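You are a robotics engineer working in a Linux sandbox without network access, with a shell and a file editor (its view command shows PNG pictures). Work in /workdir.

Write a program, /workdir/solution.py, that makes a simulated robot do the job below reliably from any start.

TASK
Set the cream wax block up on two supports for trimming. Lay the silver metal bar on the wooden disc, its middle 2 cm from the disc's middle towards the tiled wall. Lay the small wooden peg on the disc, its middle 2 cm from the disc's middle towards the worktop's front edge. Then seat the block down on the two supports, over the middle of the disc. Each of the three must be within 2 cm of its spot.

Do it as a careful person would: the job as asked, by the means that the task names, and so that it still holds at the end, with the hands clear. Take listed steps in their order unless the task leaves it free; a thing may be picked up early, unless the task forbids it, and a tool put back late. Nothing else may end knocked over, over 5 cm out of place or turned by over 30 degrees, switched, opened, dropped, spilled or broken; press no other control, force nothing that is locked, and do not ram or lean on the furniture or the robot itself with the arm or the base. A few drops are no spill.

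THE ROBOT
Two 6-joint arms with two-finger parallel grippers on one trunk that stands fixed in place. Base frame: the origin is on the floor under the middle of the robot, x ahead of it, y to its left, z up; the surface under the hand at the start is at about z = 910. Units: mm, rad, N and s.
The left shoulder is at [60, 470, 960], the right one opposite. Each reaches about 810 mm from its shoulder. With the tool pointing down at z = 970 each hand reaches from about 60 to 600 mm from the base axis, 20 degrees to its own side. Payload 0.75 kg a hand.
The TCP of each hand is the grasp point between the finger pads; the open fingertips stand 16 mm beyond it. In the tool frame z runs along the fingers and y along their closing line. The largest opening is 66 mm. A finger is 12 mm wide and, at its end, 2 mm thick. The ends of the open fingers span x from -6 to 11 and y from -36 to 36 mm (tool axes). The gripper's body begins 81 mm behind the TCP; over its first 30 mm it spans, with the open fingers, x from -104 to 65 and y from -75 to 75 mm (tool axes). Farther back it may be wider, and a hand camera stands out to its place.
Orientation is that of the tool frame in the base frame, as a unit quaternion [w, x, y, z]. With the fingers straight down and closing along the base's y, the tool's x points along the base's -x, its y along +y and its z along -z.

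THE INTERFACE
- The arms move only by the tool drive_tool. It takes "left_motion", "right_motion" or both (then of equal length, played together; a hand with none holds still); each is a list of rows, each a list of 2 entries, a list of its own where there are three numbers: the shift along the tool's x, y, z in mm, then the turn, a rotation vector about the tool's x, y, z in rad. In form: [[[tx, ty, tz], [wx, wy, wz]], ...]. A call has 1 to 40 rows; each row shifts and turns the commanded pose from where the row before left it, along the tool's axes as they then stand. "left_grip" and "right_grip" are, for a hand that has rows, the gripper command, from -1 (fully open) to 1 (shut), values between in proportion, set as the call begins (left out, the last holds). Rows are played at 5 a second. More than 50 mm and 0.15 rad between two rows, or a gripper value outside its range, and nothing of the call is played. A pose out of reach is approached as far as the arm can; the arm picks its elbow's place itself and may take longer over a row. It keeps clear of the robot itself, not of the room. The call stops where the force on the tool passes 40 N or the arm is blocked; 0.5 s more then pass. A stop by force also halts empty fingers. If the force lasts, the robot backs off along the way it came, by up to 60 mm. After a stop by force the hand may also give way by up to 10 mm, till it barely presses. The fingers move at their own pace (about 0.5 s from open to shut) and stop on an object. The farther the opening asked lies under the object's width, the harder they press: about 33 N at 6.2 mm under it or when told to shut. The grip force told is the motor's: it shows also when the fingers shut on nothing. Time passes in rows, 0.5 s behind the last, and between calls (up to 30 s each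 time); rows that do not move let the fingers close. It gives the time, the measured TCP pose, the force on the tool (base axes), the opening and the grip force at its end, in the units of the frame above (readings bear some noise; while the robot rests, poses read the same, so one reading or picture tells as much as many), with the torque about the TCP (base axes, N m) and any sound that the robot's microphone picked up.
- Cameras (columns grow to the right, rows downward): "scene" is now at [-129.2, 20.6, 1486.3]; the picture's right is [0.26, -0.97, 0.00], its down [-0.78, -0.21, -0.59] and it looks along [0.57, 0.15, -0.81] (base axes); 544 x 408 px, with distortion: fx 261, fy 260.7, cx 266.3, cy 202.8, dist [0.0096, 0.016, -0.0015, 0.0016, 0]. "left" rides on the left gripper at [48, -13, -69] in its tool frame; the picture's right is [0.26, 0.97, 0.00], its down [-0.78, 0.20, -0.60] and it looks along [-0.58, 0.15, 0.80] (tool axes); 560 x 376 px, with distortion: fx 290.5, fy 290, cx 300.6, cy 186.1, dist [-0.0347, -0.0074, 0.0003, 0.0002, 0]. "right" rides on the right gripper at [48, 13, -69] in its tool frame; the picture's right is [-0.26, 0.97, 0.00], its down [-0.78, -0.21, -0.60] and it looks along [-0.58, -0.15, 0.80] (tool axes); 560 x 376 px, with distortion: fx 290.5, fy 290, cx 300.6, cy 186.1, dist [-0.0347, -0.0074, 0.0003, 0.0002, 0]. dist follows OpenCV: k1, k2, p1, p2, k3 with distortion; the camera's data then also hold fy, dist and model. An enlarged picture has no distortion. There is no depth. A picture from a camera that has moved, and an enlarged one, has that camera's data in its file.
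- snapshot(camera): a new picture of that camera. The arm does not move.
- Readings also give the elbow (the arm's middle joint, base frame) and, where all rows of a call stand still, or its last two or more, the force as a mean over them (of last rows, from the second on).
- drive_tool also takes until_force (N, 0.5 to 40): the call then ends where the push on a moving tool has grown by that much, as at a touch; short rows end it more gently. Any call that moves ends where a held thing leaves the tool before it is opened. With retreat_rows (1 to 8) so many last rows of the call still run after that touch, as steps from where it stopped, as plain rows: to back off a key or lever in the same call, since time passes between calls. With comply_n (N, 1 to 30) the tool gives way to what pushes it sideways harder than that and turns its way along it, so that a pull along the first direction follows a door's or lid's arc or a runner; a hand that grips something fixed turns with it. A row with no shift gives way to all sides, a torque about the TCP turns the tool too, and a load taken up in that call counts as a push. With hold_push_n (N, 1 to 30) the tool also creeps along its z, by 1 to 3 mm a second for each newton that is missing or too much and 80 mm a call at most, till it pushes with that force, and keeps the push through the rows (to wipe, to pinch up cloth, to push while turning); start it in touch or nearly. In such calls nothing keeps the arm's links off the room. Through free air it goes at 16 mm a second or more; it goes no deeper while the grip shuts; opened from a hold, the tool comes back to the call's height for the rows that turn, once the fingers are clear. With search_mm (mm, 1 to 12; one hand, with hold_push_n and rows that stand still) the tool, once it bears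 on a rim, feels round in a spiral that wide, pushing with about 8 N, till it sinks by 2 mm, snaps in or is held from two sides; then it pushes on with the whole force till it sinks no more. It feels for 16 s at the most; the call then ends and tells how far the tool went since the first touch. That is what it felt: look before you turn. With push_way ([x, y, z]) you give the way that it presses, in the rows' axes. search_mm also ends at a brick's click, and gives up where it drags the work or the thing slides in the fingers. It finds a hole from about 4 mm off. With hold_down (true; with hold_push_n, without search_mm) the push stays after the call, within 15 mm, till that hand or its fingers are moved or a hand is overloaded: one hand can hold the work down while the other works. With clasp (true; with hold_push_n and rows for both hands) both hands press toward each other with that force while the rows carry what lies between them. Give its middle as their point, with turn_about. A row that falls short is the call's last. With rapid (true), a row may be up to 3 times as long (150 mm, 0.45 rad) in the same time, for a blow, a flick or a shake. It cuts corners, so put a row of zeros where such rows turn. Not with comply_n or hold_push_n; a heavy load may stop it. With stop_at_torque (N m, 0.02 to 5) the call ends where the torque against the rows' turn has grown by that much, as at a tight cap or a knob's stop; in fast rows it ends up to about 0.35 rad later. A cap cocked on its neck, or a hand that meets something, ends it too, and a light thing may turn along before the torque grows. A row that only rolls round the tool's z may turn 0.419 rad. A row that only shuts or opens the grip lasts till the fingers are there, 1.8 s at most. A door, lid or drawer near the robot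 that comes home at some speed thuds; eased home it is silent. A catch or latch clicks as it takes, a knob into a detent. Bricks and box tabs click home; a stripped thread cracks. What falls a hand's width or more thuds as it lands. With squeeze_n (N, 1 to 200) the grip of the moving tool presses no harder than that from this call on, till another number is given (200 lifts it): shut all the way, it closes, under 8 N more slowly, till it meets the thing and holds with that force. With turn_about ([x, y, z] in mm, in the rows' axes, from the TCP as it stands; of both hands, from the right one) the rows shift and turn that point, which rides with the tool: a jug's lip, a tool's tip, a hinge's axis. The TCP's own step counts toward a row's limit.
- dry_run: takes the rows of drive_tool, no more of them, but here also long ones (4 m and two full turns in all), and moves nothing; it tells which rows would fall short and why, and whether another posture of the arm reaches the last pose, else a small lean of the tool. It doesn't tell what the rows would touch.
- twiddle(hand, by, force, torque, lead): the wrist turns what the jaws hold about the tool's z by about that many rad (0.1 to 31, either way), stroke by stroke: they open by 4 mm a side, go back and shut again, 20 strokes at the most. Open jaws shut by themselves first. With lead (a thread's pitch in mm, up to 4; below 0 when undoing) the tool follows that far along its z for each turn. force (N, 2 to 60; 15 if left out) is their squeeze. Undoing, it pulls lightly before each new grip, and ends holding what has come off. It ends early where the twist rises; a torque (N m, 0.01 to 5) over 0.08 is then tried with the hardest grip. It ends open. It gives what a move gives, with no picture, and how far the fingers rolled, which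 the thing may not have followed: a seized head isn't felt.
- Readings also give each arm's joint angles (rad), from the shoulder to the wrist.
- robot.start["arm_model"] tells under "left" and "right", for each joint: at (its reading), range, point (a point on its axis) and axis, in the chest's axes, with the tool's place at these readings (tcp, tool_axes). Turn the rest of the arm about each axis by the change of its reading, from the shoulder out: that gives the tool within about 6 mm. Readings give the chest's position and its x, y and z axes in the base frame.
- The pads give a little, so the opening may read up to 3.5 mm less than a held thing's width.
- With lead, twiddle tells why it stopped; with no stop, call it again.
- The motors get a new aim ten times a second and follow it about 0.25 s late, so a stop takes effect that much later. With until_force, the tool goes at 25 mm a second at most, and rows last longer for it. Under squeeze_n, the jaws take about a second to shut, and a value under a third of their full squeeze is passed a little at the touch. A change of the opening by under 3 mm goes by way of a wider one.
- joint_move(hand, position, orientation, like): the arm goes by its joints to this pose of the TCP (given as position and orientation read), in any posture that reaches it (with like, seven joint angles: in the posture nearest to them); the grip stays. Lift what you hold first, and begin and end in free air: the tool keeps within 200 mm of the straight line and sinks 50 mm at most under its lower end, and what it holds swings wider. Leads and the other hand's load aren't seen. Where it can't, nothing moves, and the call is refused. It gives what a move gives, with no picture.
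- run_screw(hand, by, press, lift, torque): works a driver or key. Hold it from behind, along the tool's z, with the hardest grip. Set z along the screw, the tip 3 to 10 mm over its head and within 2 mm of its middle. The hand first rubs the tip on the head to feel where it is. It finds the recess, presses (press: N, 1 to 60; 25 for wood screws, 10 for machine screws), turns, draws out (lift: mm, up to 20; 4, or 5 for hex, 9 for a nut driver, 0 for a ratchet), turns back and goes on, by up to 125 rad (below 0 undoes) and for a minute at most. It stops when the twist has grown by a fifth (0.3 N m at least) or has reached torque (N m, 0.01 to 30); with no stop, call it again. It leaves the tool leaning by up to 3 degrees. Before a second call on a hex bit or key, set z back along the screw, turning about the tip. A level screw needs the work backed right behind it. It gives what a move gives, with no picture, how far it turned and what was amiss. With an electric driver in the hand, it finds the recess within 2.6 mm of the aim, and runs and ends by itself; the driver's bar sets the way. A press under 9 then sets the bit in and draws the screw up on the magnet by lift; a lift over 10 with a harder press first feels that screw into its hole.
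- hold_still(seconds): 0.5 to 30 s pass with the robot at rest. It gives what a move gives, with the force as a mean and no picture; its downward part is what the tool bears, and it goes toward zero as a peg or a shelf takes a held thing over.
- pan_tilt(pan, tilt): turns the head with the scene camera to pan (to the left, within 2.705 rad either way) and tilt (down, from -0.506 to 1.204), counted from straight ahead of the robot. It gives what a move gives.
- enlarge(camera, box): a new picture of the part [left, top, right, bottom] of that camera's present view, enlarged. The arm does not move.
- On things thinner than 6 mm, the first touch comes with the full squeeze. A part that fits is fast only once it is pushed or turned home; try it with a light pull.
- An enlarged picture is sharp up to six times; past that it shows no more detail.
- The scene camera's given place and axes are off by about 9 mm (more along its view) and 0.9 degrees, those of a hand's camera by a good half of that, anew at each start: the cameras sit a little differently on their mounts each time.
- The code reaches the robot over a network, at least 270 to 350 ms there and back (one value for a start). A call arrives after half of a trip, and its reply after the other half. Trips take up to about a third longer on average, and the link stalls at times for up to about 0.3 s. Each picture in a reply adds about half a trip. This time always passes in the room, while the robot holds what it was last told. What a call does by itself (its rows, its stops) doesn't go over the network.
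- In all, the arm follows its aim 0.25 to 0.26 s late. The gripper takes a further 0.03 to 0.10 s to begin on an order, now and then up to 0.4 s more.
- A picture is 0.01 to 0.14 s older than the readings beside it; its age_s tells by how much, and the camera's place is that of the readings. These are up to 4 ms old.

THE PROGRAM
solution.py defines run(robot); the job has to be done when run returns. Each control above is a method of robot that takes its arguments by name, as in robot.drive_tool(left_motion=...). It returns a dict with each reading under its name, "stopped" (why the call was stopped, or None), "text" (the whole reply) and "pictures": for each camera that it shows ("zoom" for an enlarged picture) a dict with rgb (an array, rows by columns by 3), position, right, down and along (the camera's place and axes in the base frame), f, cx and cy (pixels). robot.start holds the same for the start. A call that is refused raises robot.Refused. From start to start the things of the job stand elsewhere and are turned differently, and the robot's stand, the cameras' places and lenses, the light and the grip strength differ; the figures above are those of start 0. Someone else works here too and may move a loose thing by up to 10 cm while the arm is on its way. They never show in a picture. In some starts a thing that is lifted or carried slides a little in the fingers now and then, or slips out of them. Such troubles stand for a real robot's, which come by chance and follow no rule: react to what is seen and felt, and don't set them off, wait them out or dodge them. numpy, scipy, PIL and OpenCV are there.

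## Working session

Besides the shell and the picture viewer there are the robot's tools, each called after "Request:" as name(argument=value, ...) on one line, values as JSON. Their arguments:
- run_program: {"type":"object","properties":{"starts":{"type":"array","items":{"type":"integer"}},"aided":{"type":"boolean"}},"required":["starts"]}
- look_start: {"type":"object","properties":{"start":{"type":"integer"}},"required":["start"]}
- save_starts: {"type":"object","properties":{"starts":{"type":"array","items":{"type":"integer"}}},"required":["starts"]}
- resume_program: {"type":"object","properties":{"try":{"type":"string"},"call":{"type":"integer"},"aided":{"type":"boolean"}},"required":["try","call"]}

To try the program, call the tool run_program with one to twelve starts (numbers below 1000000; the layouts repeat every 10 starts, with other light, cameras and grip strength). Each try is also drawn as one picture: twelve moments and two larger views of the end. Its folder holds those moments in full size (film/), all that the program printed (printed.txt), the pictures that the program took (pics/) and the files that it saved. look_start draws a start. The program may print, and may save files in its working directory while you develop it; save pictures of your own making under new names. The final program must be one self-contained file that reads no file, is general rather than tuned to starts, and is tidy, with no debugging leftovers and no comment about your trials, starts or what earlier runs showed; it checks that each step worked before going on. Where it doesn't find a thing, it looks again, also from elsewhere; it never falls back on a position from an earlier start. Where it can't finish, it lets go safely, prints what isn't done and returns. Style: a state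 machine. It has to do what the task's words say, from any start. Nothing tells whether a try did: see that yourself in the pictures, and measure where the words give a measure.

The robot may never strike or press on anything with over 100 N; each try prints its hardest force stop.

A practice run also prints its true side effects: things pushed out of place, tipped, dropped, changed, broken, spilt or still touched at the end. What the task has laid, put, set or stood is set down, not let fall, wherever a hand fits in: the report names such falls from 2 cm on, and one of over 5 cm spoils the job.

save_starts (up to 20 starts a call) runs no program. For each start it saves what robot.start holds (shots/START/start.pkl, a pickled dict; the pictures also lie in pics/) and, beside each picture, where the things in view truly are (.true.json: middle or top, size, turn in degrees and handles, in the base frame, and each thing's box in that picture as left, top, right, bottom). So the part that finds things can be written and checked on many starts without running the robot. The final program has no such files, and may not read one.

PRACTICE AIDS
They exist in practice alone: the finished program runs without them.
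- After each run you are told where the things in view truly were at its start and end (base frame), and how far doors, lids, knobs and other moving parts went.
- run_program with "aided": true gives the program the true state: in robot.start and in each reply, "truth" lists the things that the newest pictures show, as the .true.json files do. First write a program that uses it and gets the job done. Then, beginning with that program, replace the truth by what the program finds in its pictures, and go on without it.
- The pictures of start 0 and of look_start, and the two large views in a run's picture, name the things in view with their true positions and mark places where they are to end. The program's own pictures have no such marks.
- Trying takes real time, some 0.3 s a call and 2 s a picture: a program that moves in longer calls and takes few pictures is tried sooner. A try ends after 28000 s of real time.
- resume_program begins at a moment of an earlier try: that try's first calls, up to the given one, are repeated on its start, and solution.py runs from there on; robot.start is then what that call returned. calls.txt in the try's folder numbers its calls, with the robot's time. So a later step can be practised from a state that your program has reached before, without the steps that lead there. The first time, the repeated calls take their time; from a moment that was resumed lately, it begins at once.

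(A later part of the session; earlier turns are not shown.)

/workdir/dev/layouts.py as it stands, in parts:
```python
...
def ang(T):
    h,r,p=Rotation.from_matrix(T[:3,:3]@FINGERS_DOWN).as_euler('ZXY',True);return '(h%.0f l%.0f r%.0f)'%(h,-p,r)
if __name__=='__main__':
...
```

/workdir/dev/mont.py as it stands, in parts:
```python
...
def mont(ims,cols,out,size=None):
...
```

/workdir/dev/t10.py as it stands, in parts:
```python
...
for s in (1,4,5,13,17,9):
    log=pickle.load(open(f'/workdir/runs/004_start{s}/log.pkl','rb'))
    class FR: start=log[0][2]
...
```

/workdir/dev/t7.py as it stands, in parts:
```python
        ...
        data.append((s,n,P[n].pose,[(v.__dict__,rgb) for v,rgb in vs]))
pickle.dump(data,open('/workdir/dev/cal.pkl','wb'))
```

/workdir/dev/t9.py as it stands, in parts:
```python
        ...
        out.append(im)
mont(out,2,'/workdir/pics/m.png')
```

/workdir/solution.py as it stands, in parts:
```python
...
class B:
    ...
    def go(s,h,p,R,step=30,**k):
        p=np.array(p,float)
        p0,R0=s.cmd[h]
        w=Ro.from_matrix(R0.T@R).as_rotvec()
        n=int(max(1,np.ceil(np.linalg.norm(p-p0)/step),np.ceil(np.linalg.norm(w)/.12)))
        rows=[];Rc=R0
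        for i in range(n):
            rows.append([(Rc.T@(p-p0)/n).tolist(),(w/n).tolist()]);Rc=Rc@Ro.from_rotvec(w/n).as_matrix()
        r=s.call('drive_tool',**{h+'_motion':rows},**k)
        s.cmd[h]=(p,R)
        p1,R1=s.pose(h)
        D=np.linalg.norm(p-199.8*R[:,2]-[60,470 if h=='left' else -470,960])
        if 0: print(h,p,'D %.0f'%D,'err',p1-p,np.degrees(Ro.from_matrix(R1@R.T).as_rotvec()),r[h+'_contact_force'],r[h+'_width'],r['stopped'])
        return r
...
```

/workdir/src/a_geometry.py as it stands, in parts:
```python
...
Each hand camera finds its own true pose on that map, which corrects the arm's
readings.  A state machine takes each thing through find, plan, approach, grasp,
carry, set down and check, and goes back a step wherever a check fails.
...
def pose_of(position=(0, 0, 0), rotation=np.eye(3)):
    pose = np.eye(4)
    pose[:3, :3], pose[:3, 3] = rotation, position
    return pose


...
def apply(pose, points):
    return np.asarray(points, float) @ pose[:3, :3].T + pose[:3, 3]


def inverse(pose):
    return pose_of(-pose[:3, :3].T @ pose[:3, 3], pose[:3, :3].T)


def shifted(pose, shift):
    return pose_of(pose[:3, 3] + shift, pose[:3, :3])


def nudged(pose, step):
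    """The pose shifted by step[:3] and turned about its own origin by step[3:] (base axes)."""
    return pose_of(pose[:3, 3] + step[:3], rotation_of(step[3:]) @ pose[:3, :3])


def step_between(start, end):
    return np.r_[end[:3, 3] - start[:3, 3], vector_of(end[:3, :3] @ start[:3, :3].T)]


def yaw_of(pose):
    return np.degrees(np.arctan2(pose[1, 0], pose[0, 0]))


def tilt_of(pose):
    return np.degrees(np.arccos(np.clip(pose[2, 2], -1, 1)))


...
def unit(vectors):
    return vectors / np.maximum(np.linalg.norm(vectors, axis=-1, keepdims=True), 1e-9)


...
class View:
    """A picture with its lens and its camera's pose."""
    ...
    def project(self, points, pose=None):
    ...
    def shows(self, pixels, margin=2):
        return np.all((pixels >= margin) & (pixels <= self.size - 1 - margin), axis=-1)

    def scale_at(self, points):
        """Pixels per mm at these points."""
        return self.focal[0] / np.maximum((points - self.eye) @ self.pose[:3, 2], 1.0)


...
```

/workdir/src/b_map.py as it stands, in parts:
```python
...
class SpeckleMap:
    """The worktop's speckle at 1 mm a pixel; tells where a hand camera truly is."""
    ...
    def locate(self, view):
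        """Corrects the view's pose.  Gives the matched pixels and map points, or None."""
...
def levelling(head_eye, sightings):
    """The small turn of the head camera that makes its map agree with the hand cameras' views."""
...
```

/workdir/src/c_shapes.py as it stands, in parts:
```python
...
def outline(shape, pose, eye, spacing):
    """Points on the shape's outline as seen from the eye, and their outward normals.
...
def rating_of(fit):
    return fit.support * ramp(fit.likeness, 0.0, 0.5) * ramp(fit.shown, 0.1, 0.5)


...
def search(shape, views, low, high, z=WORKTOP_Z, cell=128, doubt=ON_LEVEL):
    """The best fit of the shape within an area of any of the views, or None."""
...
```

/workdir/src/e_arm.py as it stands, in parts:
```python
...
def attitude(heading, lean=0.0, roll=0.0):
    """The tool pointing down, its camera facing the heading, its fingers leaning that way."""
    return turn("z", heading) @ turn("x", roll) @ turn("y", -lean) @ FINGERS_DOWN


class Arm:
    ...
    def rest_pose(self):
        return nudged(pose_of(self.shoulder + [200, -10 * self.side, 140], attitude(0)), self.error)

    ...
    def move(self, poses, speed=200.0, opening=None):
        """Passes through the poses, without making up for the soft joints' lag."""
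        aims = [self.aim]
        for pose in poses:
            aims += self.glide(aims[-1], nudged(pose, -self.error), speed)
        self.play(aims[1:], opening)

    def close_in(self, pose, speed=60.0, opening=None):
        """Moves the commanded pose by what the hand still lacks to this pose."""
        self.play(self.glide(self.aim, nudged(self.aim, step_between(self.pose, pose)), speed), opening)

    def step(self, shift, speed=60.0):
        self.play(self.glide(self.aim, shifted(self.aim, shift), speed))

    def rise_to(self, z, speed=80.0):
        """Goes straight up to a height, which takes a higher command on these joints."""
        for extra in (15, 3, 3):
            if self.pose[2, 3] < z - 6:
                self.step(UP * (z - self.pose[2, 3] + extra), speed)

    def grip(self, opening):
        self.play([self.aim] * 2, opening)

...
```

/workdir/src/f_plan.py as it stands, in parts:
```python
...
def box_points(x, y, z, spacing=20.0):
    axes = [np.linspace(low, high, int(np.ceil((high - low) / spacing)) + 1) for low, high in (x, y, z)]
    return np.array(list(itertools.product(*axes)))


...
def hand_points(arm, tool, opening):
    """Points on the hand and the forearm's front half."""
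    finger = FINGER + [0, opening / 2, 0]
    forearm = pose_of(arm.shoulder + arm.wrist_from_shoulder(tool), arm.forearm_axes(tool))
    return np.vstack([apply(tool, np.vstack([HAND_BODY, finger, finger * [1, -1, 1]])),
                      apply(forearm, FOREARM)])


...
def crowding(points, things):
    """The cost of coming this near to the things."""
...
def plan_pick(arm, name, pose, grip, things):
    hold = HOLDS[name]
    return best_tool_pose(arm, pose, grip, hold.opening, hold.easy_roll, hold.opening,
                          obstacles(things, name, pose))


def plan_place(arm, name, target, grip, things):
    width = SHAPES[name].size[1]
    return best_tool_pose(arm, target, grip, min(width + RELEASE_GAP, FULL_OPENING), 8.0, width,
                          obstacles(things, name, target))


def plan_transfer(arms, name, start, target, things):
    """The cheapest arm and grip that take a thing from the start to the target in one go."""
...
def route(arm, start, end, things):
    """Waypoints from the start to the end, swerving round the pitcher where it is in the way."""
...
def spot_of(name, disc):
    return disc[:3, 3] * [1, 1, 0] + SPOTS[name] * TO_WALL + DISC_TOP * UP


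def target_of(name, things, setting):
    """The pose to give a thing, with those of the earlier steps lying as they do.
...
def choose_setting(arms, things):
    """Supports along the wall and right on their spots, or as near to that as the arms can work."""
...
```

```bash
cd /workdir; cat > src/g_job.py <<'E'
# ---------------------------------------------------------------- the head camera

class Head:
    """The scene camera, with the correction of its pose that the calibration finds."""

    def __init__(self, robot):
        self.robot = robot
        self.correction = np.eye(4)
        robot.pan_tilt(pan=0.05, tilt=0.8)
        self.wide = View(robot.snapshot(camera="scene")["pictures"]["scene"])

    def close_up(self, point, width):
        """An enlarged view, about that many mm wide at the point."""
        point = apply(inverse(self.correction), point)
        size = self.wide.size * np.clip(width * self.wide.scale_at(point) / self.wide.size[0], 1 / 6, 1)
        corner = np.clip(self.wide.project(point) - size / 2, 0, self.wide.size - size)
        reply = self.robot.enlarge(camera="scene", box=np.r_[corner, corner + size].astype(int).tolist())
        view = View(reply["pictures"]["zoom"])
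        view.pose = self.correction @ view.pose
        return view

    def overview(self):
        return [self.close_up([x, y, WORKTOP_Z], 480) for x in (380, 640) for y in (-270, 50, 370)]

    def correct(self, move, views):
        self.correction = move @ self.correction
        for view in views:
            view.pose = move @ view.pose


# ---------------------------------------------------------------- the job

SURE = 0.6               # rating from which a thing counts as seen
TOLERANCE = 14.0         # how far from its spot a thing may be measured and still be left there
CARRY_Z = 955.0          # of a carried thing's underside: clear of the others
HOVER = 48.0             # over the pick-up pose
LEANING = np.array([30, 30, 5, 0.1, 0.1, 0.5])     # doubt about a thing that may rest on an edge
IN_HAND = np.array([10, 1.5, 5, 0.03, 0.3, 0.02])  # doubt about a thing between the fingers
MOST_VISITS = 16


class CannotFinish(Exception):
    pass


class Job:
    """The state machine: each state is a method that returns the next one."""

    def __init__(self, robot):
        self.robot = robot
        self.arms = [Arm(robot, "left"), Arm(robot, "right")]
        self.head = self.worktop = self.overview = self.setting = None
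        self.bare_worktop = np.zeros((0, 3))    # points known to be worktop
        self.things = {}                        # name: pose, as last seen
        self.arm = self.name = self.pick = self.place = None
        self.aside = None                       # where the thing goes, if not to its spot
        self.grip = None                        # the tool in the held thing's frame

    def run(self):
        state, visits = self.survey, Counter()
        try:
            while state is not None:
                visits[state.__name__] += 1
                if visits[state.__name__] > MOST_VISITS:
                    raise CannotFinish(f"too many tries at '{state.__name__}'")
                try:
                    state = state()
                except (Interrupted, self.robot.Refused) as reason:
                    print(f"Stopped in '{state.__name__}': {reason}")
                    state = self.recover
        except CannotFinish as reason:
            self.give_up(reason)

    # -- states: getting to know the scene

    def survey(self):
        """Takes the arms out of the view and maps the worktop."""
        for arm in self.arms:
            self.withdraw(arm)
        self.head = Head(self.robot)
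        self.overview = self.head.overview()
        self.worktop = None
        return self.calibrate

    def calibrate(self):
        """Levels the head camera by the hands' views, and gets its height from the disc's size."""
        rough, sightings = SpeckleMap(self.overview), []
        for arm in self.arms:
            for pose in self.lookouts(arm):
                arm.move([pose], opening=FULL_OPENING)
                view, matches = arm.look(rough)
                if matches is not None:
                    sightings.append((arm, arm.read, (view, *matches)))
                    break
            else:
                raise CannotFinish(f"the {arm.name} hand cannot tell where it is")
            self.withdraw(arm)
        self.head.correct(levelling(self.overview[0].eye, [seen for _, _, seen in sightings]),
                          self.overview)
        disc = search(SHAPES["disc"], self.overview, *WORK_AREA, doubt=ON_LEVEL + [0, 0, 20, 0, 0, 0])
        if rating_of(disc) > SURE:
            self.head.correct(pose_of(UP * (WORKTOP_Z - disc.pose[2, 3])), self.overview)
        self.worktop = SpeckleMap(self.overview)
        for arm, read, (view, _, _) in sightings:
            self.note_worktop(self.worktop.locate(view))
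            arm.error = step_between(read, view.pose @ inverse(arm.mount))
        return self.find

    def find(self):
        """Searches the worktop for every thing that is not where it was last seen."""
        views, self.overview = self.overview or self.head.overview(), None
        for name in ("disc", "block", "bar", "peg", "pitcher"):
            if not self.confirm(name, views):
                self.things.pop(name, None)
                self.seek(name, views, *WORK_AREA)
        return self.look_elsewhere if self.missing() else self.choose

    def look_elsewhere(self):
        """Searches for what is missing with the hand cameras."""
        for arm in self.arms:
            for pose in self.lookouts(arm):
                if self.missing():
                    arm.move([pose])
                    view, _ = arm.look(self.worktop)
                    for name in self.missing():
                        self.seek(name, [view], *WORK_AREA, cell=64)
            self.withdraw(arm)
        if self.missing():
            raise CannotFinish("not found: " + ", ".join(self.missing()))
        return self.choose

    # -- states: moving one thing

    def choose(self):
        """Picks the first step that is not done, and the arm and grip for it."""
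        if not self.undone():
            print("Done: the block is seated on the bar and the peg.")
            return None
        self.name, self.aside = self.undone()[0], None
        if self.name == "bar" or self.setting is None:
            self.setting = choose_setting(self.arms, self.things)
        target = target_of(self.name, self.things, self.setting)
        blocker = self.in_the_way(target)
        if blocker is not None:
            self.name = blocker
            transfer, self.aside = self.plan_aside(None)
        else:
            transfer = plan_transfer(self.arms, self.name, self.things[self.name], target, self.things)
            if transfer.cost > 7:
                first_leg, spot = self.plan_aside(target)
                if first_leg.cost + 5 < transfer.cost:
                    transfer, self.aside = first_leg, spot
        if transfer.arm is None:
            raise CannotFinish(f"no arm can move the {self.name}")
        self.arm, self.pick, self.place = transfer.arm, transfer.pick, transfer.place
        return self.approach

    def approach(self):
        """Brings the open hand over the thing and makes sure that it is still there."""
        arm, tool = self.arm, self.pick.tool
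        back = (15 * tool[:3, 0] - HOVER * tool[:3, 2]) * [1, 1, 0]
        hover = min((shifted(tool, UP * HOVER + share * back) for share in (1, 0.5, 0)),
                    key=lambda pose: crowding(hand_points(arm, pose, FULL_OPENING), self.things))
        arm.move(route(arm, arm.pose, shifted(hover, UP * 40), self.things) + [hover],
                 opening=FULL_OPENING)
        views = [self.head.close_up(self.things[self.name][:3, 3], 300)]
        view, matches = arm.look(self.worktop)
        self.note_worktop(matches)
        if not self.follow(views + [view] * (matches is not None), LEANING):
            return self.start_over(f"the {self.name} is not where it was")
        return self.grasp

    def grasp(self):
        """Lines the fingers up just over the thing, goes down round it and shuts them."""
        arm, size = self.arm, SHAPES[self.name].size
        arm.close_in(shifted(self.pick.tool, UP * (size[2] + 5)), opening=HOLDS[self.name].opening)
        view, matches = arm.look(self.worktop)
        if matches is not None and not self.follow([view], ON_LEVEL):
            return self.start_over(f"the {self.name} is not under the hand")
        self.line_up(self.pick.tool, min(3.0, (HOLDS[self.name].opening - size[1]) / 6))
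        arm.close_in(self.pick.tool, speed=40)
        for _ in range(3):
            if arm.pose[2, 3] > self.pick.tool[2, 3] + 1.2:
                arm.step(-UP * min(arm.pose[2, 3] - self.pick.tool[2, 3], 5))
        if arm.pose[2, 3] > self.pick.tool[2, 3] + 5:
            return self.start_over(f"the fingers did not get down beside the {self.name}")
        arm.grip(0)
        if not self.holding():
            arm.grip(HOLDS[self.name].opening)
            return self.start_over(f"the fingers missed the {self.name}")
        self.grip = squared_grip(arm.pose, self.things[self.name])
        return self.carry

    def carry(self):
        """Lifts the thing and takes it to over its place."""
        arm = self.arm
        height = CARRY_Z + arm.pose[2, 3] - self.underside()
        arm.rise_to(height)
        if not self.holding():
            return self.start_over(f"the {self.name} stayed behind")
        hover = shifted(self.place.tool, UP * 24)
        level = max(height + 22, hover[2, 3] + 15)
        start, end = (shifted(pose, UP * (level - pose[2, 3])) for pose in (arm.pose, hover))
        arm.move(route(arm, start, end, self.things) + [hover], speed=150)
        return self.aim

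    def aim(self):
        """Checks the place and how the thing sits in the fingers, and plans the last move by both."""
        arm, shape = self.arm, SHAPES[self.name]
        if not self.holding():
            return self.start_over(f"the {self.name} slipped out")
        hand_view, matches = arm.look(self.worktop)
        view = self.head.close_up(self.place.tool[:3, 3], 320)
        held = fit_shape(shape, [view, hand_view], arm.pose @ inverse(self.grip), IN_HAND)
        self.grip = squared_grip(arm.pose, held.pose)
        self.things[self.name] = held.pose
        if self.aside is None and not self.confirm("disc", [view]):
            raise CannotFinish("the disc has moved")
        self.place = plan_place(arm, self.name, self.target(), self.grip, self.things)
        if self.place.tool is None:
            raise CannotFinish("cannot place")
        return self.set_down

    def set_down(self):
        """Lowers the thing till it bears, lets go and withdraws."""
        arm, tool = self.arm, self.place.tool
        arm.close_in(shifted(tool, UP * 9), speed=40)
        self.line_up(tool, 2.0)
        arm.close_in(shifted(tool, -UP * 2), speed=25)
        self.lower_till_it_bears()
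        self.things[self.name] = self.target()
        self.let_go()
        self.withdraw(arm)
        return self.check

    def check(self):
        """Looks at what was set down, and at what lies near it."""
        view = self.head.close_up(self.things[self.name][:3, 3], 300)
        near = [name for name in ("disc", "block", "bar", "peg")
                if view.shows(view.project(self.things[name][:3, 3]), 90)]
        return self.choose if all([self.confirm(name, [view]) for name in near]) else self.find

    def recover(self):
        """Goes on after a move that ended early."""
        if self.worktop is None:
            return self.survey
        if self.grip is not None and self.holding():
            return self.carry
        return self.start_over("the move was cut short")

    def start_over(self, reason):
        print(f"Looking again: {reason}.")
        if self.grip is not None:
            self.let_go()
        for arm in self.arms:
            self.withdraw(arm)
        return self.find

    def give_up(self, reason):
        print(f"Not done ({reason}): " + ", ".join(self.undone()))

    # -- what is where

    def missing(self):
        return [name for name in ("disc", "block", "bar", "peg") if name not in self.things]

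    def covering(self, name):
        return [(SHAPES[other], pose) for other, pose in self.things.items() if other != name]

    def confirm(self, name, views, doubt=ON_LEVEL):
        """Whether the views show the thing about where it was; if so, its pose is refined."""
        if name not in self.things:
            return False
        fit = fit_shape(SHAPES[name], views, self.things[name], doubt, hidden_by=self.covering(name))
        if rating_of(fit) > SURE:
            self.things[name] = fit.pose
        return rating_of(fit) > SURE

    def seek(self, name, views, low, high, cell=128):
        """Searches an area for a thing, and notes it if it is there."""
        fit = search(SHAPES[name], views, low, high, cell=cell)
        if fit is not None and rating_of(fit) > SURE:
            self.things[name] = fit.pose

    def note_worktop(self, matches):
        if matches is not None:
            self.bare_worktop = np.vstack([self.bare_worktop, matches[1]])

    def is_done(self, name):
        if name not in self.things or "disc" not in self.things:
            return False
        pose = self.things[name]
        offset = pose[:3, 3] - spot_of(name, self.things["disc"])
        return np.hypot(*offset[:2]) < TOLERANCE

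    def undone(self):
        """The steps from the first one on that does not hold."""
        return list(itertools.dropwhile(self.is_done, STEPS))

    def target(self):
        return target_of(self.name, self.things, self.setting) if self.aside is None else self.aside

    def in_the_way(self, target):
        return None

    def plan_aside(self, target):
        return Transfer(np.inf, None, None, None), None

    # -- pieces of moves

    @staticmethod
    def lookouts(arm):
        """Poses, well above everything, from which a hand camera overlooks the worktop."""
        return [nudged(pose_of([x, y * arm.side, 1085], attitude(heading * arm.side)), arm.error)
                for x, y, heading in ((310, 170, -45), (300, 30, -20), (400, 200, -80))]

    def withdraw(self, arm):
        if np.linalg.norm(arm.pose[:3, 3] - arm.rest_pose[:3, 3]) > 30:
            raised = shifted(arm.pose, UP * max(1050 - arm.pose[2, 3], 15))
            arm.move([raised] + route(arm, raised, arm.rest_pose, self.things), speed=250)

    def follow(self, views, doubt):
        """Refines the thing's pose and the pick-up with it; False if either fails."""
        if not self.confirm(self.name, views, doubt):
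            return False
        pick = plan_pick(self.arm, self.name, self.things[self.name], self.pick.grip, self.things)
        if pick.tool is None or np.linalg.norm(step_between(self.pick.tool, pick.tool)[3:]) > 0.8:
            return False
        self.pick = pick
        return True

    def line_up(self, tool, tolerance):
        """Corrects the hand, at its present height, till it is over the pose."""
        for _ in range(4):
            lack = (tool[:3, 3] - self.arm.pose[:3, 3]) * [1, 1, 0]
            if abs(lack @ tool[:3, 1]) < tolerance and np.linalg.norm(lack) < 3:
                break
            self.arm.step(lack)

    def lower_till_it_bears(self, most=4):
        """Goes down in short steps till the hand no longer follows."""
        for _ in range(most):
            before = self.arm.pose[2, 3]
            self.arm.step(-UP * 4, speed=25)
            if before - self.arm.pose[2, 3] < 1.5:
                break

    def holding(self):
        return abs(self.arm.opening + 1 - SHAPES[self.name].size[1]) < 4.5

    def underside(self):
        """The height of the held thing's lowest corner."""
        length, width, _ = SHAPES[self.name].size
        corners = box_points((-length / 2, length / 2), (-width / 2, width / 2), (0, 0), length)
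        return apply(self.arm.pose @ inverse(self.grip), corners)[:, 2].min()

    def let_go(self):
        self.grip = None
        self.arm.grip(SHAPES[self.name].size[1] + RELEASE_GAP)
        self.arm.step(UP * 50)


def squared_grip(tool, thing):
    """The tool's pose in the frame of a thing that the fingers have centred and squared."""
    held = inverse(tool) @ thing
    up = unit(held[:3, 2] * [1, 0, 1])
    across = np.array([0.0, 1.0, 0.0])
    return inverse(pose_of(held[:3, 3] * [1, 0, 1], np.array([np.cross(across, up), across, up]).T))


def run(robot):
    Job(robot).run()
E
cat > dev/appendix.py <<'E'


_plain_run = run
def run(robot):
    import pickle
    log=[('start',{},robot.start)]
    class Proxy:
        start=robot.start; Refused=robot.Refused
        def __getattr__(s,n):
            def f(**k):
                try: r=getattr(robot,n)(**k)
                except robot.Refused as e:
                    log.append((n,k,str(e))); raise
                log.append((n,k,r)); return r
            return f
    try: _plain_run(Proxy())
    finally: pickle.dump(log,open('log.pkl','wb'))
E
cat > dev/replay.py <<'E'
"""replay.py RUNDIR [-v] : replays a logged run with its own program and traces it."""
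import sys,pickle,numpy as np,os
sys.path.insert(0,'/workdir/dev')
np.set_printoptions(precision=1,suppress=True,linewidth=200)
d=sys.argv[1];V='-v' in sys.argv
src=open(d+'/solution.py').read().split('_plain_run = run')[0]
exec(compile(src,'sol','exec'))
log=pickle.load(open(d+'/log.pkl','rb'))
class End(BaseException):pass
class Fake:
    start=log[0][2];i=0
    class Refused(Exception):pass
    def __getattr__(s,n):
        def f(**k):
            Fake.i+=1
            if Fake.i>=len(log) or log[Fake.i][0]!=n: print('DIVERGED',n);raise End
            r=log[Fake.i][2]
            if isinstance(r,str): raise s.Refused(r)
            return r
        return f
def ang(T):
    h,r,p=Rotation.from_matrix(T[:3,:3]@FINGERS_DOWN).as_euler('ZXY',True);return '(h%.0f l%.0f r%.0f)'%(h,-p,r)
def f3(v): return '['+' '.join('%.1f'%x for x in v)+']'
_vi=View.__init__
def vi(s,p): _vi(s,p);s.rgb=p['rgb'];s.call=Fake.i
View.__init__=vi
_play=Arm.play
def play(s,aims,opening=None):
    try:_play(s,aims,opening)
    finally:
        r=log[min(Fake.i,len(log)-1)][2]
        if V and isinstance(r,dict):print('   %3d %s n%d'%(Fake.i,s.name[0],len(aims)),f3(s.pose[:3,3]),ang(s.pose),'lag',f3(s.read[:3,3]-s.aim[:3,3]),'w',s.opening,'F',r.get(s.name+'_contact_force'))
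Arm.play=play
_look=Arm.look
def look(s,w):
    v,m=_look(s,w);print('   %3d look'%Fake.i,s.name[0],None if m is None else len(m[0]),f3(s.error[:3]),f3(np.degrees(s.error[3:])));return v,m
Arm.look=look
FITS=[]
_fit=fit_shape
def fit_shape(shape,views,start,*a,**k):
    f=_fit(shape,views,start,*a,**k);n=[n for n,s in SHAPES.items() if s is shape];n=n[0] if n else '?'
    who=sys._getframe(1).f_code.co_name
    FITS.append((Fake.i,n,shape,views,f,who))
    if who in('confirm','aim','follow') and (V or rating_of(f)<.8 or who!='confirm'):print('   %3d %s'%(Fake.i,who),n,f3(f.pose[:3,3]),'yaw %.0f tilt %.0f'%(yaw_of(f.pose),tilt_of(f.pose)),'d',f3((inverse(start)@f.pose)[:3,3]),'sup %.2f shown %.2f like %.2f'%f[1:4])
    return f
def wrap(n):
    o=getattr(Job,n)
    def g(s):
        t=[r['time_s'] for _,_,r in log[:Fake.i+1] if isinstance(r,dict) and 'time_s' in r][-1]
        x=''
        if n=='approach':x='%s %s pick %s %s place %s %s aside=%s'%(s.name,s.arm.name,f3(s.pick.tool[:3,3]),ang(s.pick.tool),f3(s.place.tool[:3,3]),ang(s.place.tool),s.aside is not None)
        if n=='set_down':x='%s %s'%(f3(s.place.tool[:3,3]),ang(s.place.tool))
        if n=='choose':x=' '.join('%s%s%.0f'%(k,f3(p[:3,3]),yaw_of(p)) for k,p in s.things.items())
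        if V or x:print(Fake.i,'t%.0f'%t,n,x)
        return o(s)
    g.__name__=n;setattr(Job,n,g)
for n in 'survey calibrate find look_elsewhere choose approach grasp carry aim set_down check recover'.split():
    if hasattr(Job,n):wrap(n)
job=Job(Fake())
try: job.run()
except End: pass
for a in sys.argv[2:]:
    if a.startswith('-d'):
        from mont import mont
        calls=[int(x) for x in a[2:].split(',') if x];ims={}
        for i,n,sh,views,f,who in FITS:
            if (i in calls or not calls) and who in('confirm','aim','follow') and len(views)<3:
                for v in views:
                    im=ims.setdefault(v.call,cv2.putText(v.rgb[:,:,::-1].copy(),str(v.call),(5,20),0,.6,(0,0,255),2))
                    for u in v.project(apply(f.pose,outline(sh,f.pose,v.eye,3)[0])):
                        if v.shows(u): im[int(u[1]+.5),int(u[0]+.5)]=(255,0,0)
        mont(list(ims.values()),3,'/workdir/pics/m.png')
E
cat > dev/build.sh <<'E'
cd /workdir; cat src/*.py > solution.py; [ "$1" = final ] || cat dev/appendix.py >> solution.py; python3 -c "import solution"
E
sh dev/build.sh
```

```text
(no output)
```

Request:
run_program(starts=[0])

```text
start 0: the program ran to its end; ended at 185 s after 92 calls; force stops 0; side effects: none; picture: runs/006_start0/film.png
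truly, at the start (base frame, mm): wick centring bar middle [338.0, -49.0, 916.0], turned 90.0 degrees; large wooden lid middle [583.0, 186.0, 917.0], turned 90.0 degrees; plain wooden peg middle [314.0, 182.0, 915.0], turned 180.0 degrees; soy wax block middle [517.0, 289.0, 924.0], turned 180.0 degrees; used pitcher middle [558.0, 506.0, 966.0], turned 110.0 degrees
truly, at the end (base frame, mm): wick centring bar middle [602.0, 184.0, 930.0], turned 95.0 degrees; large wooden lid middle [580.0, 185.0, 917.0], turned 90.0 degrees; plain wooden peg middle [564.0, 182.0, 929.0], turned -174.0 degrees; soy wax block middle [582.0, 181.0, 949.0], turned 96.0 degrees; used pitcher middle [558.0, 506.0, 966.0], turned 110.0 degrees; microwave stop button middle [450.0, 794.0, 899.0], slid to -0.0 (shut 0.0, open 2.0)
truly, parts that move: microwave time dial turns from 0 (shut) to 330 (open) degrees: -0 at the start, -0 to -0 on the way, -0 at the end; microwave start button slides from 0 (shut) to 2 (open) mm: -0 at the start, -0 to -0 on the way, -0 at the end; microwave stop button slides from 0 (shut) to 2 (open) mm: -0 at the start, -0 to -0 on the way, -0 at the end; wash-up unit cupboard door turns from 0 (shut) to 94 (open) degrees: 0 at the start, 0 to 0 on the way, 0 at the end
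Looking again: the bar is not where it was.
Not done (no arm can move the bar): bar, peg, block
```

```bash
cd /workdir; python3 dev/replay.py runs/006_start0 -v -d | cut -c1-170 | sed -n '12,125p'
```

```text
18 t30 choose disc[593.8 182.5 910.0]-0 block[527.1 285.5 910.0]-0 bar[349.3 -53.5 910.0]90 peg[325.1 178.2 910.0]90 pitcher[578.9 475.7 910.0]-0
18 t30 approach bar left pick [349.2 -12.3 929.5] (h-90 l16 r0) place [609.2 224.4 944.0] (h-85 l16 r3) aside=False
    19 l n21 [351.2 17.2 981.8] (h-90 l16 r0) lag [2.1 1.8 4.3] w 65.9 F [2.4, -2.7, 6.8]
    21 look l 135 [12.1 -1.0 1.6] [0.5 0.4 -2.1]
    21 confirm bar [348.8 -51.0 910.3] yaw 92 tilt 0 d [2.5 0.5 0.3] sup 0.14 shown 1.00 like 0.92
Looking again: the bar is not where it was.
    22 l n21 [274.8 458.0 1099.8] (h-2 l-1 r0) lag [2.7 -1.0 -1.8] w 65.9 F [9.8, -1.6, 2.9]
22 t60 find 
    28 confirm disc [594.0 182.5 910.0] yaw -0 tilt 0 d [0.1 -0.0 0.0] sup 1.00 shown 1.00 like 1.00
    28 confirm block [527.3 285.4 910.0] yaw -0 tilt 0 d [0.2 -0.0 0.0] sup 0.88 shown 1.00 like 1.00
    28 confirm bar [351.9 -51.5 910.0] yaw 97 tilt 0 d [1.9 -2.6 0.0] sup 0.34 shown 1.00 like 0.76
    28 confirm peg [325.1 178.2 910.0] yaw 90 tilt 0 d [0.0 0.0 -0.0] sup 1.00 shown 1.00 like 1.00
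    28 confirm pitcher [578.9 475.8 910.0] yaw -0 tilt 0 d [-0.1 0.1 0.0] sup 0.90 shown 0.77 like 0.96
28 t60 choose disc[594.0 182.5 910.0]-0 block[527.3 285.4 910.0]-0 peg[325.1 178.2 910.0]90 pitcher[578.9 475.8 910.0]-0 bar[357.5 -136.5 910.0]89
28 t60 approach bar left pick [358.1 -92.6 930.1] (h-91 l28 r0) place [610.1 227.1 944.1] (h-85 l28 r0) aside=False
    29 l n22 [360.1 -56.2 981.9] (h-90 l28 r0) lag [1.6 0.6 3.8] w 65.9 F [3.0, -2.8, 6.1]
    31 look l 115 [11.8 -1.0 1.2] [0.5 -0.0 -2.1]
    31 confirm bar [358.1 -137.0 909.5] yaw 89 tilt 1 d [-0.5 -0.6 -0.5] sup 0.94 shown 1.00 like 0.89
31 t74 grasp 
    32 l n7 [357.4 -90.0 940.9] (h-92 l27 r1) lag [1.0 2.7 -2.8] w 46.0 F [-13.6, 22.0, -3.0]
    33 look l 40 [12.0 -1.1 1.4] [0.5 0.1 -2.1]
    33 confirm bar [358.0 -137.0 909.5] yaw 89 tilt 1 d [0.0 0.0 -0.0] sup 0.94 shown 1.00 like 0.76
    34 l n3 [359.7 -94.7 935.5] (h-91 l29 r2) lag [2.6 -0.1 3.2] w 46.0 F [2.4, -2.6, 6.3]
    35 l n1 [359.7 -94.1 930.5] (h-91 l28 r2) lag [2.6 0.5 3.2] w 46.0 F [3.7, -4.6, 8.8]
    36 l n2 [358.8 -94.7 930.5] (h-91 l29 r2) lag [1.7 -0.1 3.2] w 21.1 F [-1.9, 3.4, 5.7]
36 t84 carry 
    37 l n6 [357.1 -93.6 975.5] (h-91 l27 r1) lag [-0.0 1.0 -12.7] w 21.1 F [-11.0, 18.8, -7.3]
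    38 l n23 [609.8 226.2 966.4] (h-85 l28 r-0) lag [-0.3 -0.9 -1.7] w 21.1 F [10.2, -3.2, 6.2]
38 t91 aim 
    39 look l 40 [10.2 -2.0 0.5] [-0.0 0.1 -2.4]
    40 aim bar [611.4 184.0 945.0] yaw -86 tilt 0 d [-1.7 -0.1 0.8] sup 0.95 shown 0.87 like 0.87
    40 confirm disc [593.8 182.3 910.0] yaw -0 tilt 0 d [-0.2 -0.1 0.0] sup 1.00 shown 0.68 like 0.97
40 t91 set_down [610.1 223.7 944.1] (h-85 l29 r0)
    41 l n3 [610.7 225.1 956.1] (h-85 l29 r0) lag [0.7 -0.3 1.1] w 21.1 F [9.1, -2.1, 5.6]
    42 l n5 [610.8 224.0 943.8] (h-85 l29 r0) lag [1.4 -0.0 2.8] w 21.1 F [18.4, -3.5, 11.5]
    43 l n2 [611.1 223.8 943.4] (h-85 l30 r0) lag [1.7 -0.2 6.4] w 21.1 F [22.4, -4.7, 14.6]
    44 l n2 [611.0 223.7 943.6] (h-85 l30 r0) lag [1.6 -0.3 6.6] w 34.0 F [7.5, -1.1, 1.5]
    45 l n7 [608.9 224.9 986.1] (h-85 l29 r0) lag [-0.5 0.9 -0.9] w 34.0 F [-30.2, 8.2, -7.6]
    46 l n20 [273.2 457.0 1099.2] (h-3 l-0 r-0) lag [3.0 -1.0 -1.3] w 34.0 F [12.4, -1.5, 7.1]
46 t107 check 
    47 confirm disc [593.7 182.2 910.0] yaw -0 tilt 0 d [-0.1 -0.1 0.0] sup 1.00 shown 0.84 like 0.83
    47 confirm bar [614.4 182.0 924.0] yaw 95 tilt 0 d [-1.3 -0.6 -0.0] sup 0.95 shown 1.00 like 0.75
47 t107 choose disc[593.7 182.2 910.0]-0 block[527.3 285.4 910.0]-0 peg[325.1 178.2 910.0]90 pitcher[578.9 475.8 910.0]-0 bar[614.4 182.0 924.0]95
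47 t107 approach peg left pick [325.1 177.5 929.5] (h-90 l16 r0) place [573.8 180.1 943.5] (h-85 l16 r0) aside=False
    48 l n20 [325.8 205.6 983.1] (h-90 l16 r1) lag [0.8 0.5 5.6] w 65.9 F [1.2, -1.6, 5.9]
    50 look l 207 [10.9 -1.8 1.5] [0.2 0.6 -2.2]
    50 confirm peg [325.2 178.2 910.0] yaw 90 tilt 2 d [-0.1 -0.1 -0.0] sup 1.00 shown 1.00 like 1.00
50 t113 grasp 
    51 l n6 [324.9 177.3 945.8] (h-90 l16 r2) lag [1.1 0.0 5.3] w 34.0 F [1.0, -1.2, 5.9]
    52 look l 88 [11.2 -2.0 1.0] [0.4 0.5 -2.1]
    52 confirm peg [325.3 178.6 910.0] yaw 90 tilt 2 d [0.5 -0.1 0.0] sup 1.00 shown 0.83 like 1.00
    53 l n3 [324.3 178.8 929.6] (h-90 l16 r2) lag [1.1 0.1 5.2] w 34.0 F [3.3, 0.2, 12.6]
    54 l n2 [323.8 178.3 929.0] (h-90 l16 r2) lag [0.6 -0.4 4.6] w 8.7 F [-1.0, 1.9, 6.1]
54 t120 carry 
    55 l n6 [320.5 179.7 971.3] (h-90 l14 r0) lag [-2.7 1.0 -13.5] w 8.7 F [0.5, -1.0, -10.6]
    56 l n15 [573.1 179.1 965.4] (h-85 l16 r-0) lag [-0.7 -1.0 -2.1] w 8.7 F [11.3, -5.6, 6.4]
56 t126 aim 
    57 look l 45 [9.9 -1.6 0.5] [0.2 0.4 -2.1]
    58 aim peg [572.2 179.2 945.5] yaw -85 tilt 1 d [-0.6 0.0 0.4] sup 0.96 shown 0.63 like 1.00
    58 confirm disc [593.8 182.2 910.0] yaw -0 tilt 0 d [0.2 -0.0 0.0] sup 1.00 shown 0.72 like 0.94
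58 t126 set_down [574.0 180.3 942.6] (h-85 l17 r0)
    59 l n3 [574.1 180.9 952.5] (h-85 l16 r-0) lag [-0.2 -1.5 -2.1] w 8.7 F [12.0, -6.3, 5.7]
    60 l n4 [574.8 181.1 942.6] (h-85 l17 r0) lag [0.6 -0.8 -0.1] w 8.7 F [22.0, -8.8, 13.9]
    61 l n2 [575.1 181.0 942.6] (h-85 l17 r0) lag [0.9 -0.9 3.9] w 8.7 F [21.8, -9.9, 15.4]
    62 l n2 [576.0 180.7 942.6] (h-85 l17 r0) lag [1.8 -1.2 3.9] w 21.9 F [20.5, -9.3, 7.7]
    63 l n7 [572.8 181.3 987.8] (h-85 l17 r0) lag [-1.4 -0.6 -0.9] w 21.9 F [-29.1, 12.7, -9.2]
    64 l n20 [272.3 457.8 1099.3] (h-2 l-0 r-0) lag [2.4 -0.6 -1.2] w 21.9 F [11.6, -2.6, 7.3]
64 t142 check 
    65 confirm disc [590.5 181.4 910.0] yaw -0 tilt 0 d [-3.4 -0.8 0.0] sup 1.00 shown 0.81 like 0.85
    65 confirm bar [612.4 181.3 924.0] yaw 95 tilt 0 d [-0.5 2.0 -0.0] sup 0.97 shown 1.00 like 0.76
    65 confirm peg [573.1 181.3 924.0] yaw 95 tilt 0 d [0.5 0.8 0.0] sup 0.82 shown 1.00 like 1.00
65 t142 choose disc[590.5 181.4 910.0]-0 block[527.3 285.4 910.0]-0 peg[573.1 181.3 924.0]95 pitcher[578.9 475.8 910.0]-0 bar[612.4 181.3 924.0]95
65 t142 approach block left pick [526.7 285.5 932.4] (h-0 l22 r-0) place [591.7 180.1 959.3] (h-85 l22 r3) aside=False
    66 l n14 [494.7 285.7 986.0] (h0 l22 r-0) lag [-0.0 0.1 5.6] w 65.9 F [1.9, 0.0, 6.2]
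    68 look l 205 [12.7 -1.9 0.4] [1.0 1.1 -1.5]
    68 confirm block [528.1 285.2 909.6] yaw -0 tilt 2 d [0.8 -0.2 -0.4] sup 0.97 shown 0.92 like 1.00
68 t146 grasp 
    69 l n5 [523.4 285.6 958.9] (h-0 l21 r-1) lag [-4.8 0.0 -1.6] w 65.9 F [-15.1, 6.2, -2.4]
    70 look l 165 [12.6 -1.8 -0.2] [1.0 1.1 -1.6]
    70 confirm block [528.2 285.2 909.6] yaw -0 tilt 2 d [0.1 -0.0 0.0] sup 0.99 shown 0.65 like 0.62
    71 l n1 [528.6 285.3 958.7] (h-0 l22 r-1) lag [-4.3 -0.4 -1.2] w 65.9 F [-16.3, 6.8, -2.7]
    72 l n6 [530.9 284.3 938.0] (h-0 l23 r-2) lag [-0.8 -1.9 4.8] w 65.9 F [2.3, -1.7, 7.1]
    73 l n1 [531.3 284.6 932.8] (h-0 l23 r-2) lag [-0.4 -1.6 4.6] w 65.9 F [3.5, -1.6, 7.3]
    74 l n2 [531.8 284.5 932.3] (h-1 l23 r-2) lag [0.1 -1.7 4.1] w 55.3 F [4.6, -3.4, 9.8]
74 t157 carry 
    75 l n6 [528.2 286.1 968.3] (h-0 l20 r-1) lag [-3.5 -0.1 -21.5] w 55.3 F [-0.1, 0.0, -10.0]
    76 l n2 [528.7 285.9 981.6] (h-0 l20 r-1) lag [-3.0 -0.3 -21.7] w 55.3 F [0.2, -0.8, -9.8]
    77 l n19 [591.0 180.1 981.0] (h-85 l22 r2) lag [-0.7 0.0 -2.3] w 55.3 F [9.9, -3.4, 4.7]
77 t165 aim 
    78 look l 84 [9.8 -1.8 0.6] [0.2 0.3 -2.2]
    79 aim block [590.1 182.1 958.6] yaw -85 tilt 5 d [1.2 0.2 -0.1] sup 0.92 shown 0.61 like 0.99
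    79 confirm disc [590.4 181.5 910.0] yaw -0 tilt 0 d [-0.1 0.1 0.0] sup 1.00 shown 0.61 like 0.83
79 t165 set_down [592.0 177.0 959.7] (h-85 l23 r3)
    80 l n3 [591.7 179.1 974.1] (h-85 l23 r4) lag [-0.3 1.3 2.6] w 55.3 F [4.4, -2.0, 6.4]
    81 l n5 [591.7 177.3 957.8] (h-85 l23 r3) lag [-0.5 1.6 2.7] w 55.3 F [-13.1, 6.1, -0.2]
    82 l n2 [592.3 176.8 957.6] (h-85 l23 r3) lag [0.1 1.1 6.5] w 55.3 F [9.9, -3.9, 11.9]
    83 l n2 [592.7 176.1 957.3] (h-85 l24 r3) lag [0.5 0.4 6.2] w 65.9 F [13.2, -6.2, 4.6]
    84 l n7 [590.6 176.0 1000.0] (h-85 l23 r3) lag [-1.6 0.3 -1.1] w 65.9 F [-29.7, 12.9, -8.5]
    85 l n20 [272.7 457.2 1098.0] (h-3 l-0 r-0) lag [2.9 -1.0 -2.6] w 65.9 F [11.4, -1.1, 6.2]
85 t180 check 
    86 confirm disc [590.4 181.5 910.0] yaw -0 tilt 0 d [0.0 -0.0 0.0] sup 1.00 shown 0.61 like 0.48
    86 confirm block [592.0 177.5 935.5] yaw 96 tilt 0 d [-2.0 1.1 0.0] sup 0.97 shown 1.00 like 0.98
    86 confirm bar [612.0 181.0 924.0] yaw 95 tilt 0 d [-0.3 0.5 -0.0] sup 0.97 shown 0.29 like 0.67
    86 confirm peg [573.5 178.4 924.0] yaw 97 tilt 0 d [-2.9 -0.1 -0.0] sup 0.92 shown 0.49 like 0.64
86 t180 find 
    92 confirm disc [590.7 181.6 910.0] yaw -0 tilt 0 d [0.2 0.1 -0.0] sup 1.00 shown 0.61 like 0.49
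    92 confirm block [592.0 177.6 935.5] yaw 96 tilt 0 d [0.1 -0.0 0.0] sup 0.93 shown 1.00 like 0.98
    92 confirm bar [612.1 180.8 924.0] yaw 95 tilt 0 d [-0.4 0.4 -0.0] sup 0.97 shown 0.30 like 0.69
    92 confirm peg [574.4 178.7 924.0] yaw 95 tilt 0 d [0.1 -0.9 -0.0] sup 0.97 shown 0.49 like 0.46
    92 confirm pitcher [578.8 475.6 910.0] yaw -0 tilt 0 d [-0.1 -0.1 0.0] sup 0.87 shown 0.77 like 0.96
92 t180 choose disc[590.7 181.6 910.0]-0 block[592.0 177.6 935.5]96 peg[574.4 178.7 924.0]95 pitcher[578.8 475.6 910.0]-0 bar[595.7 -182.2 910.0]-0
Not done (no arm can move the bar): bar, peg, block
```

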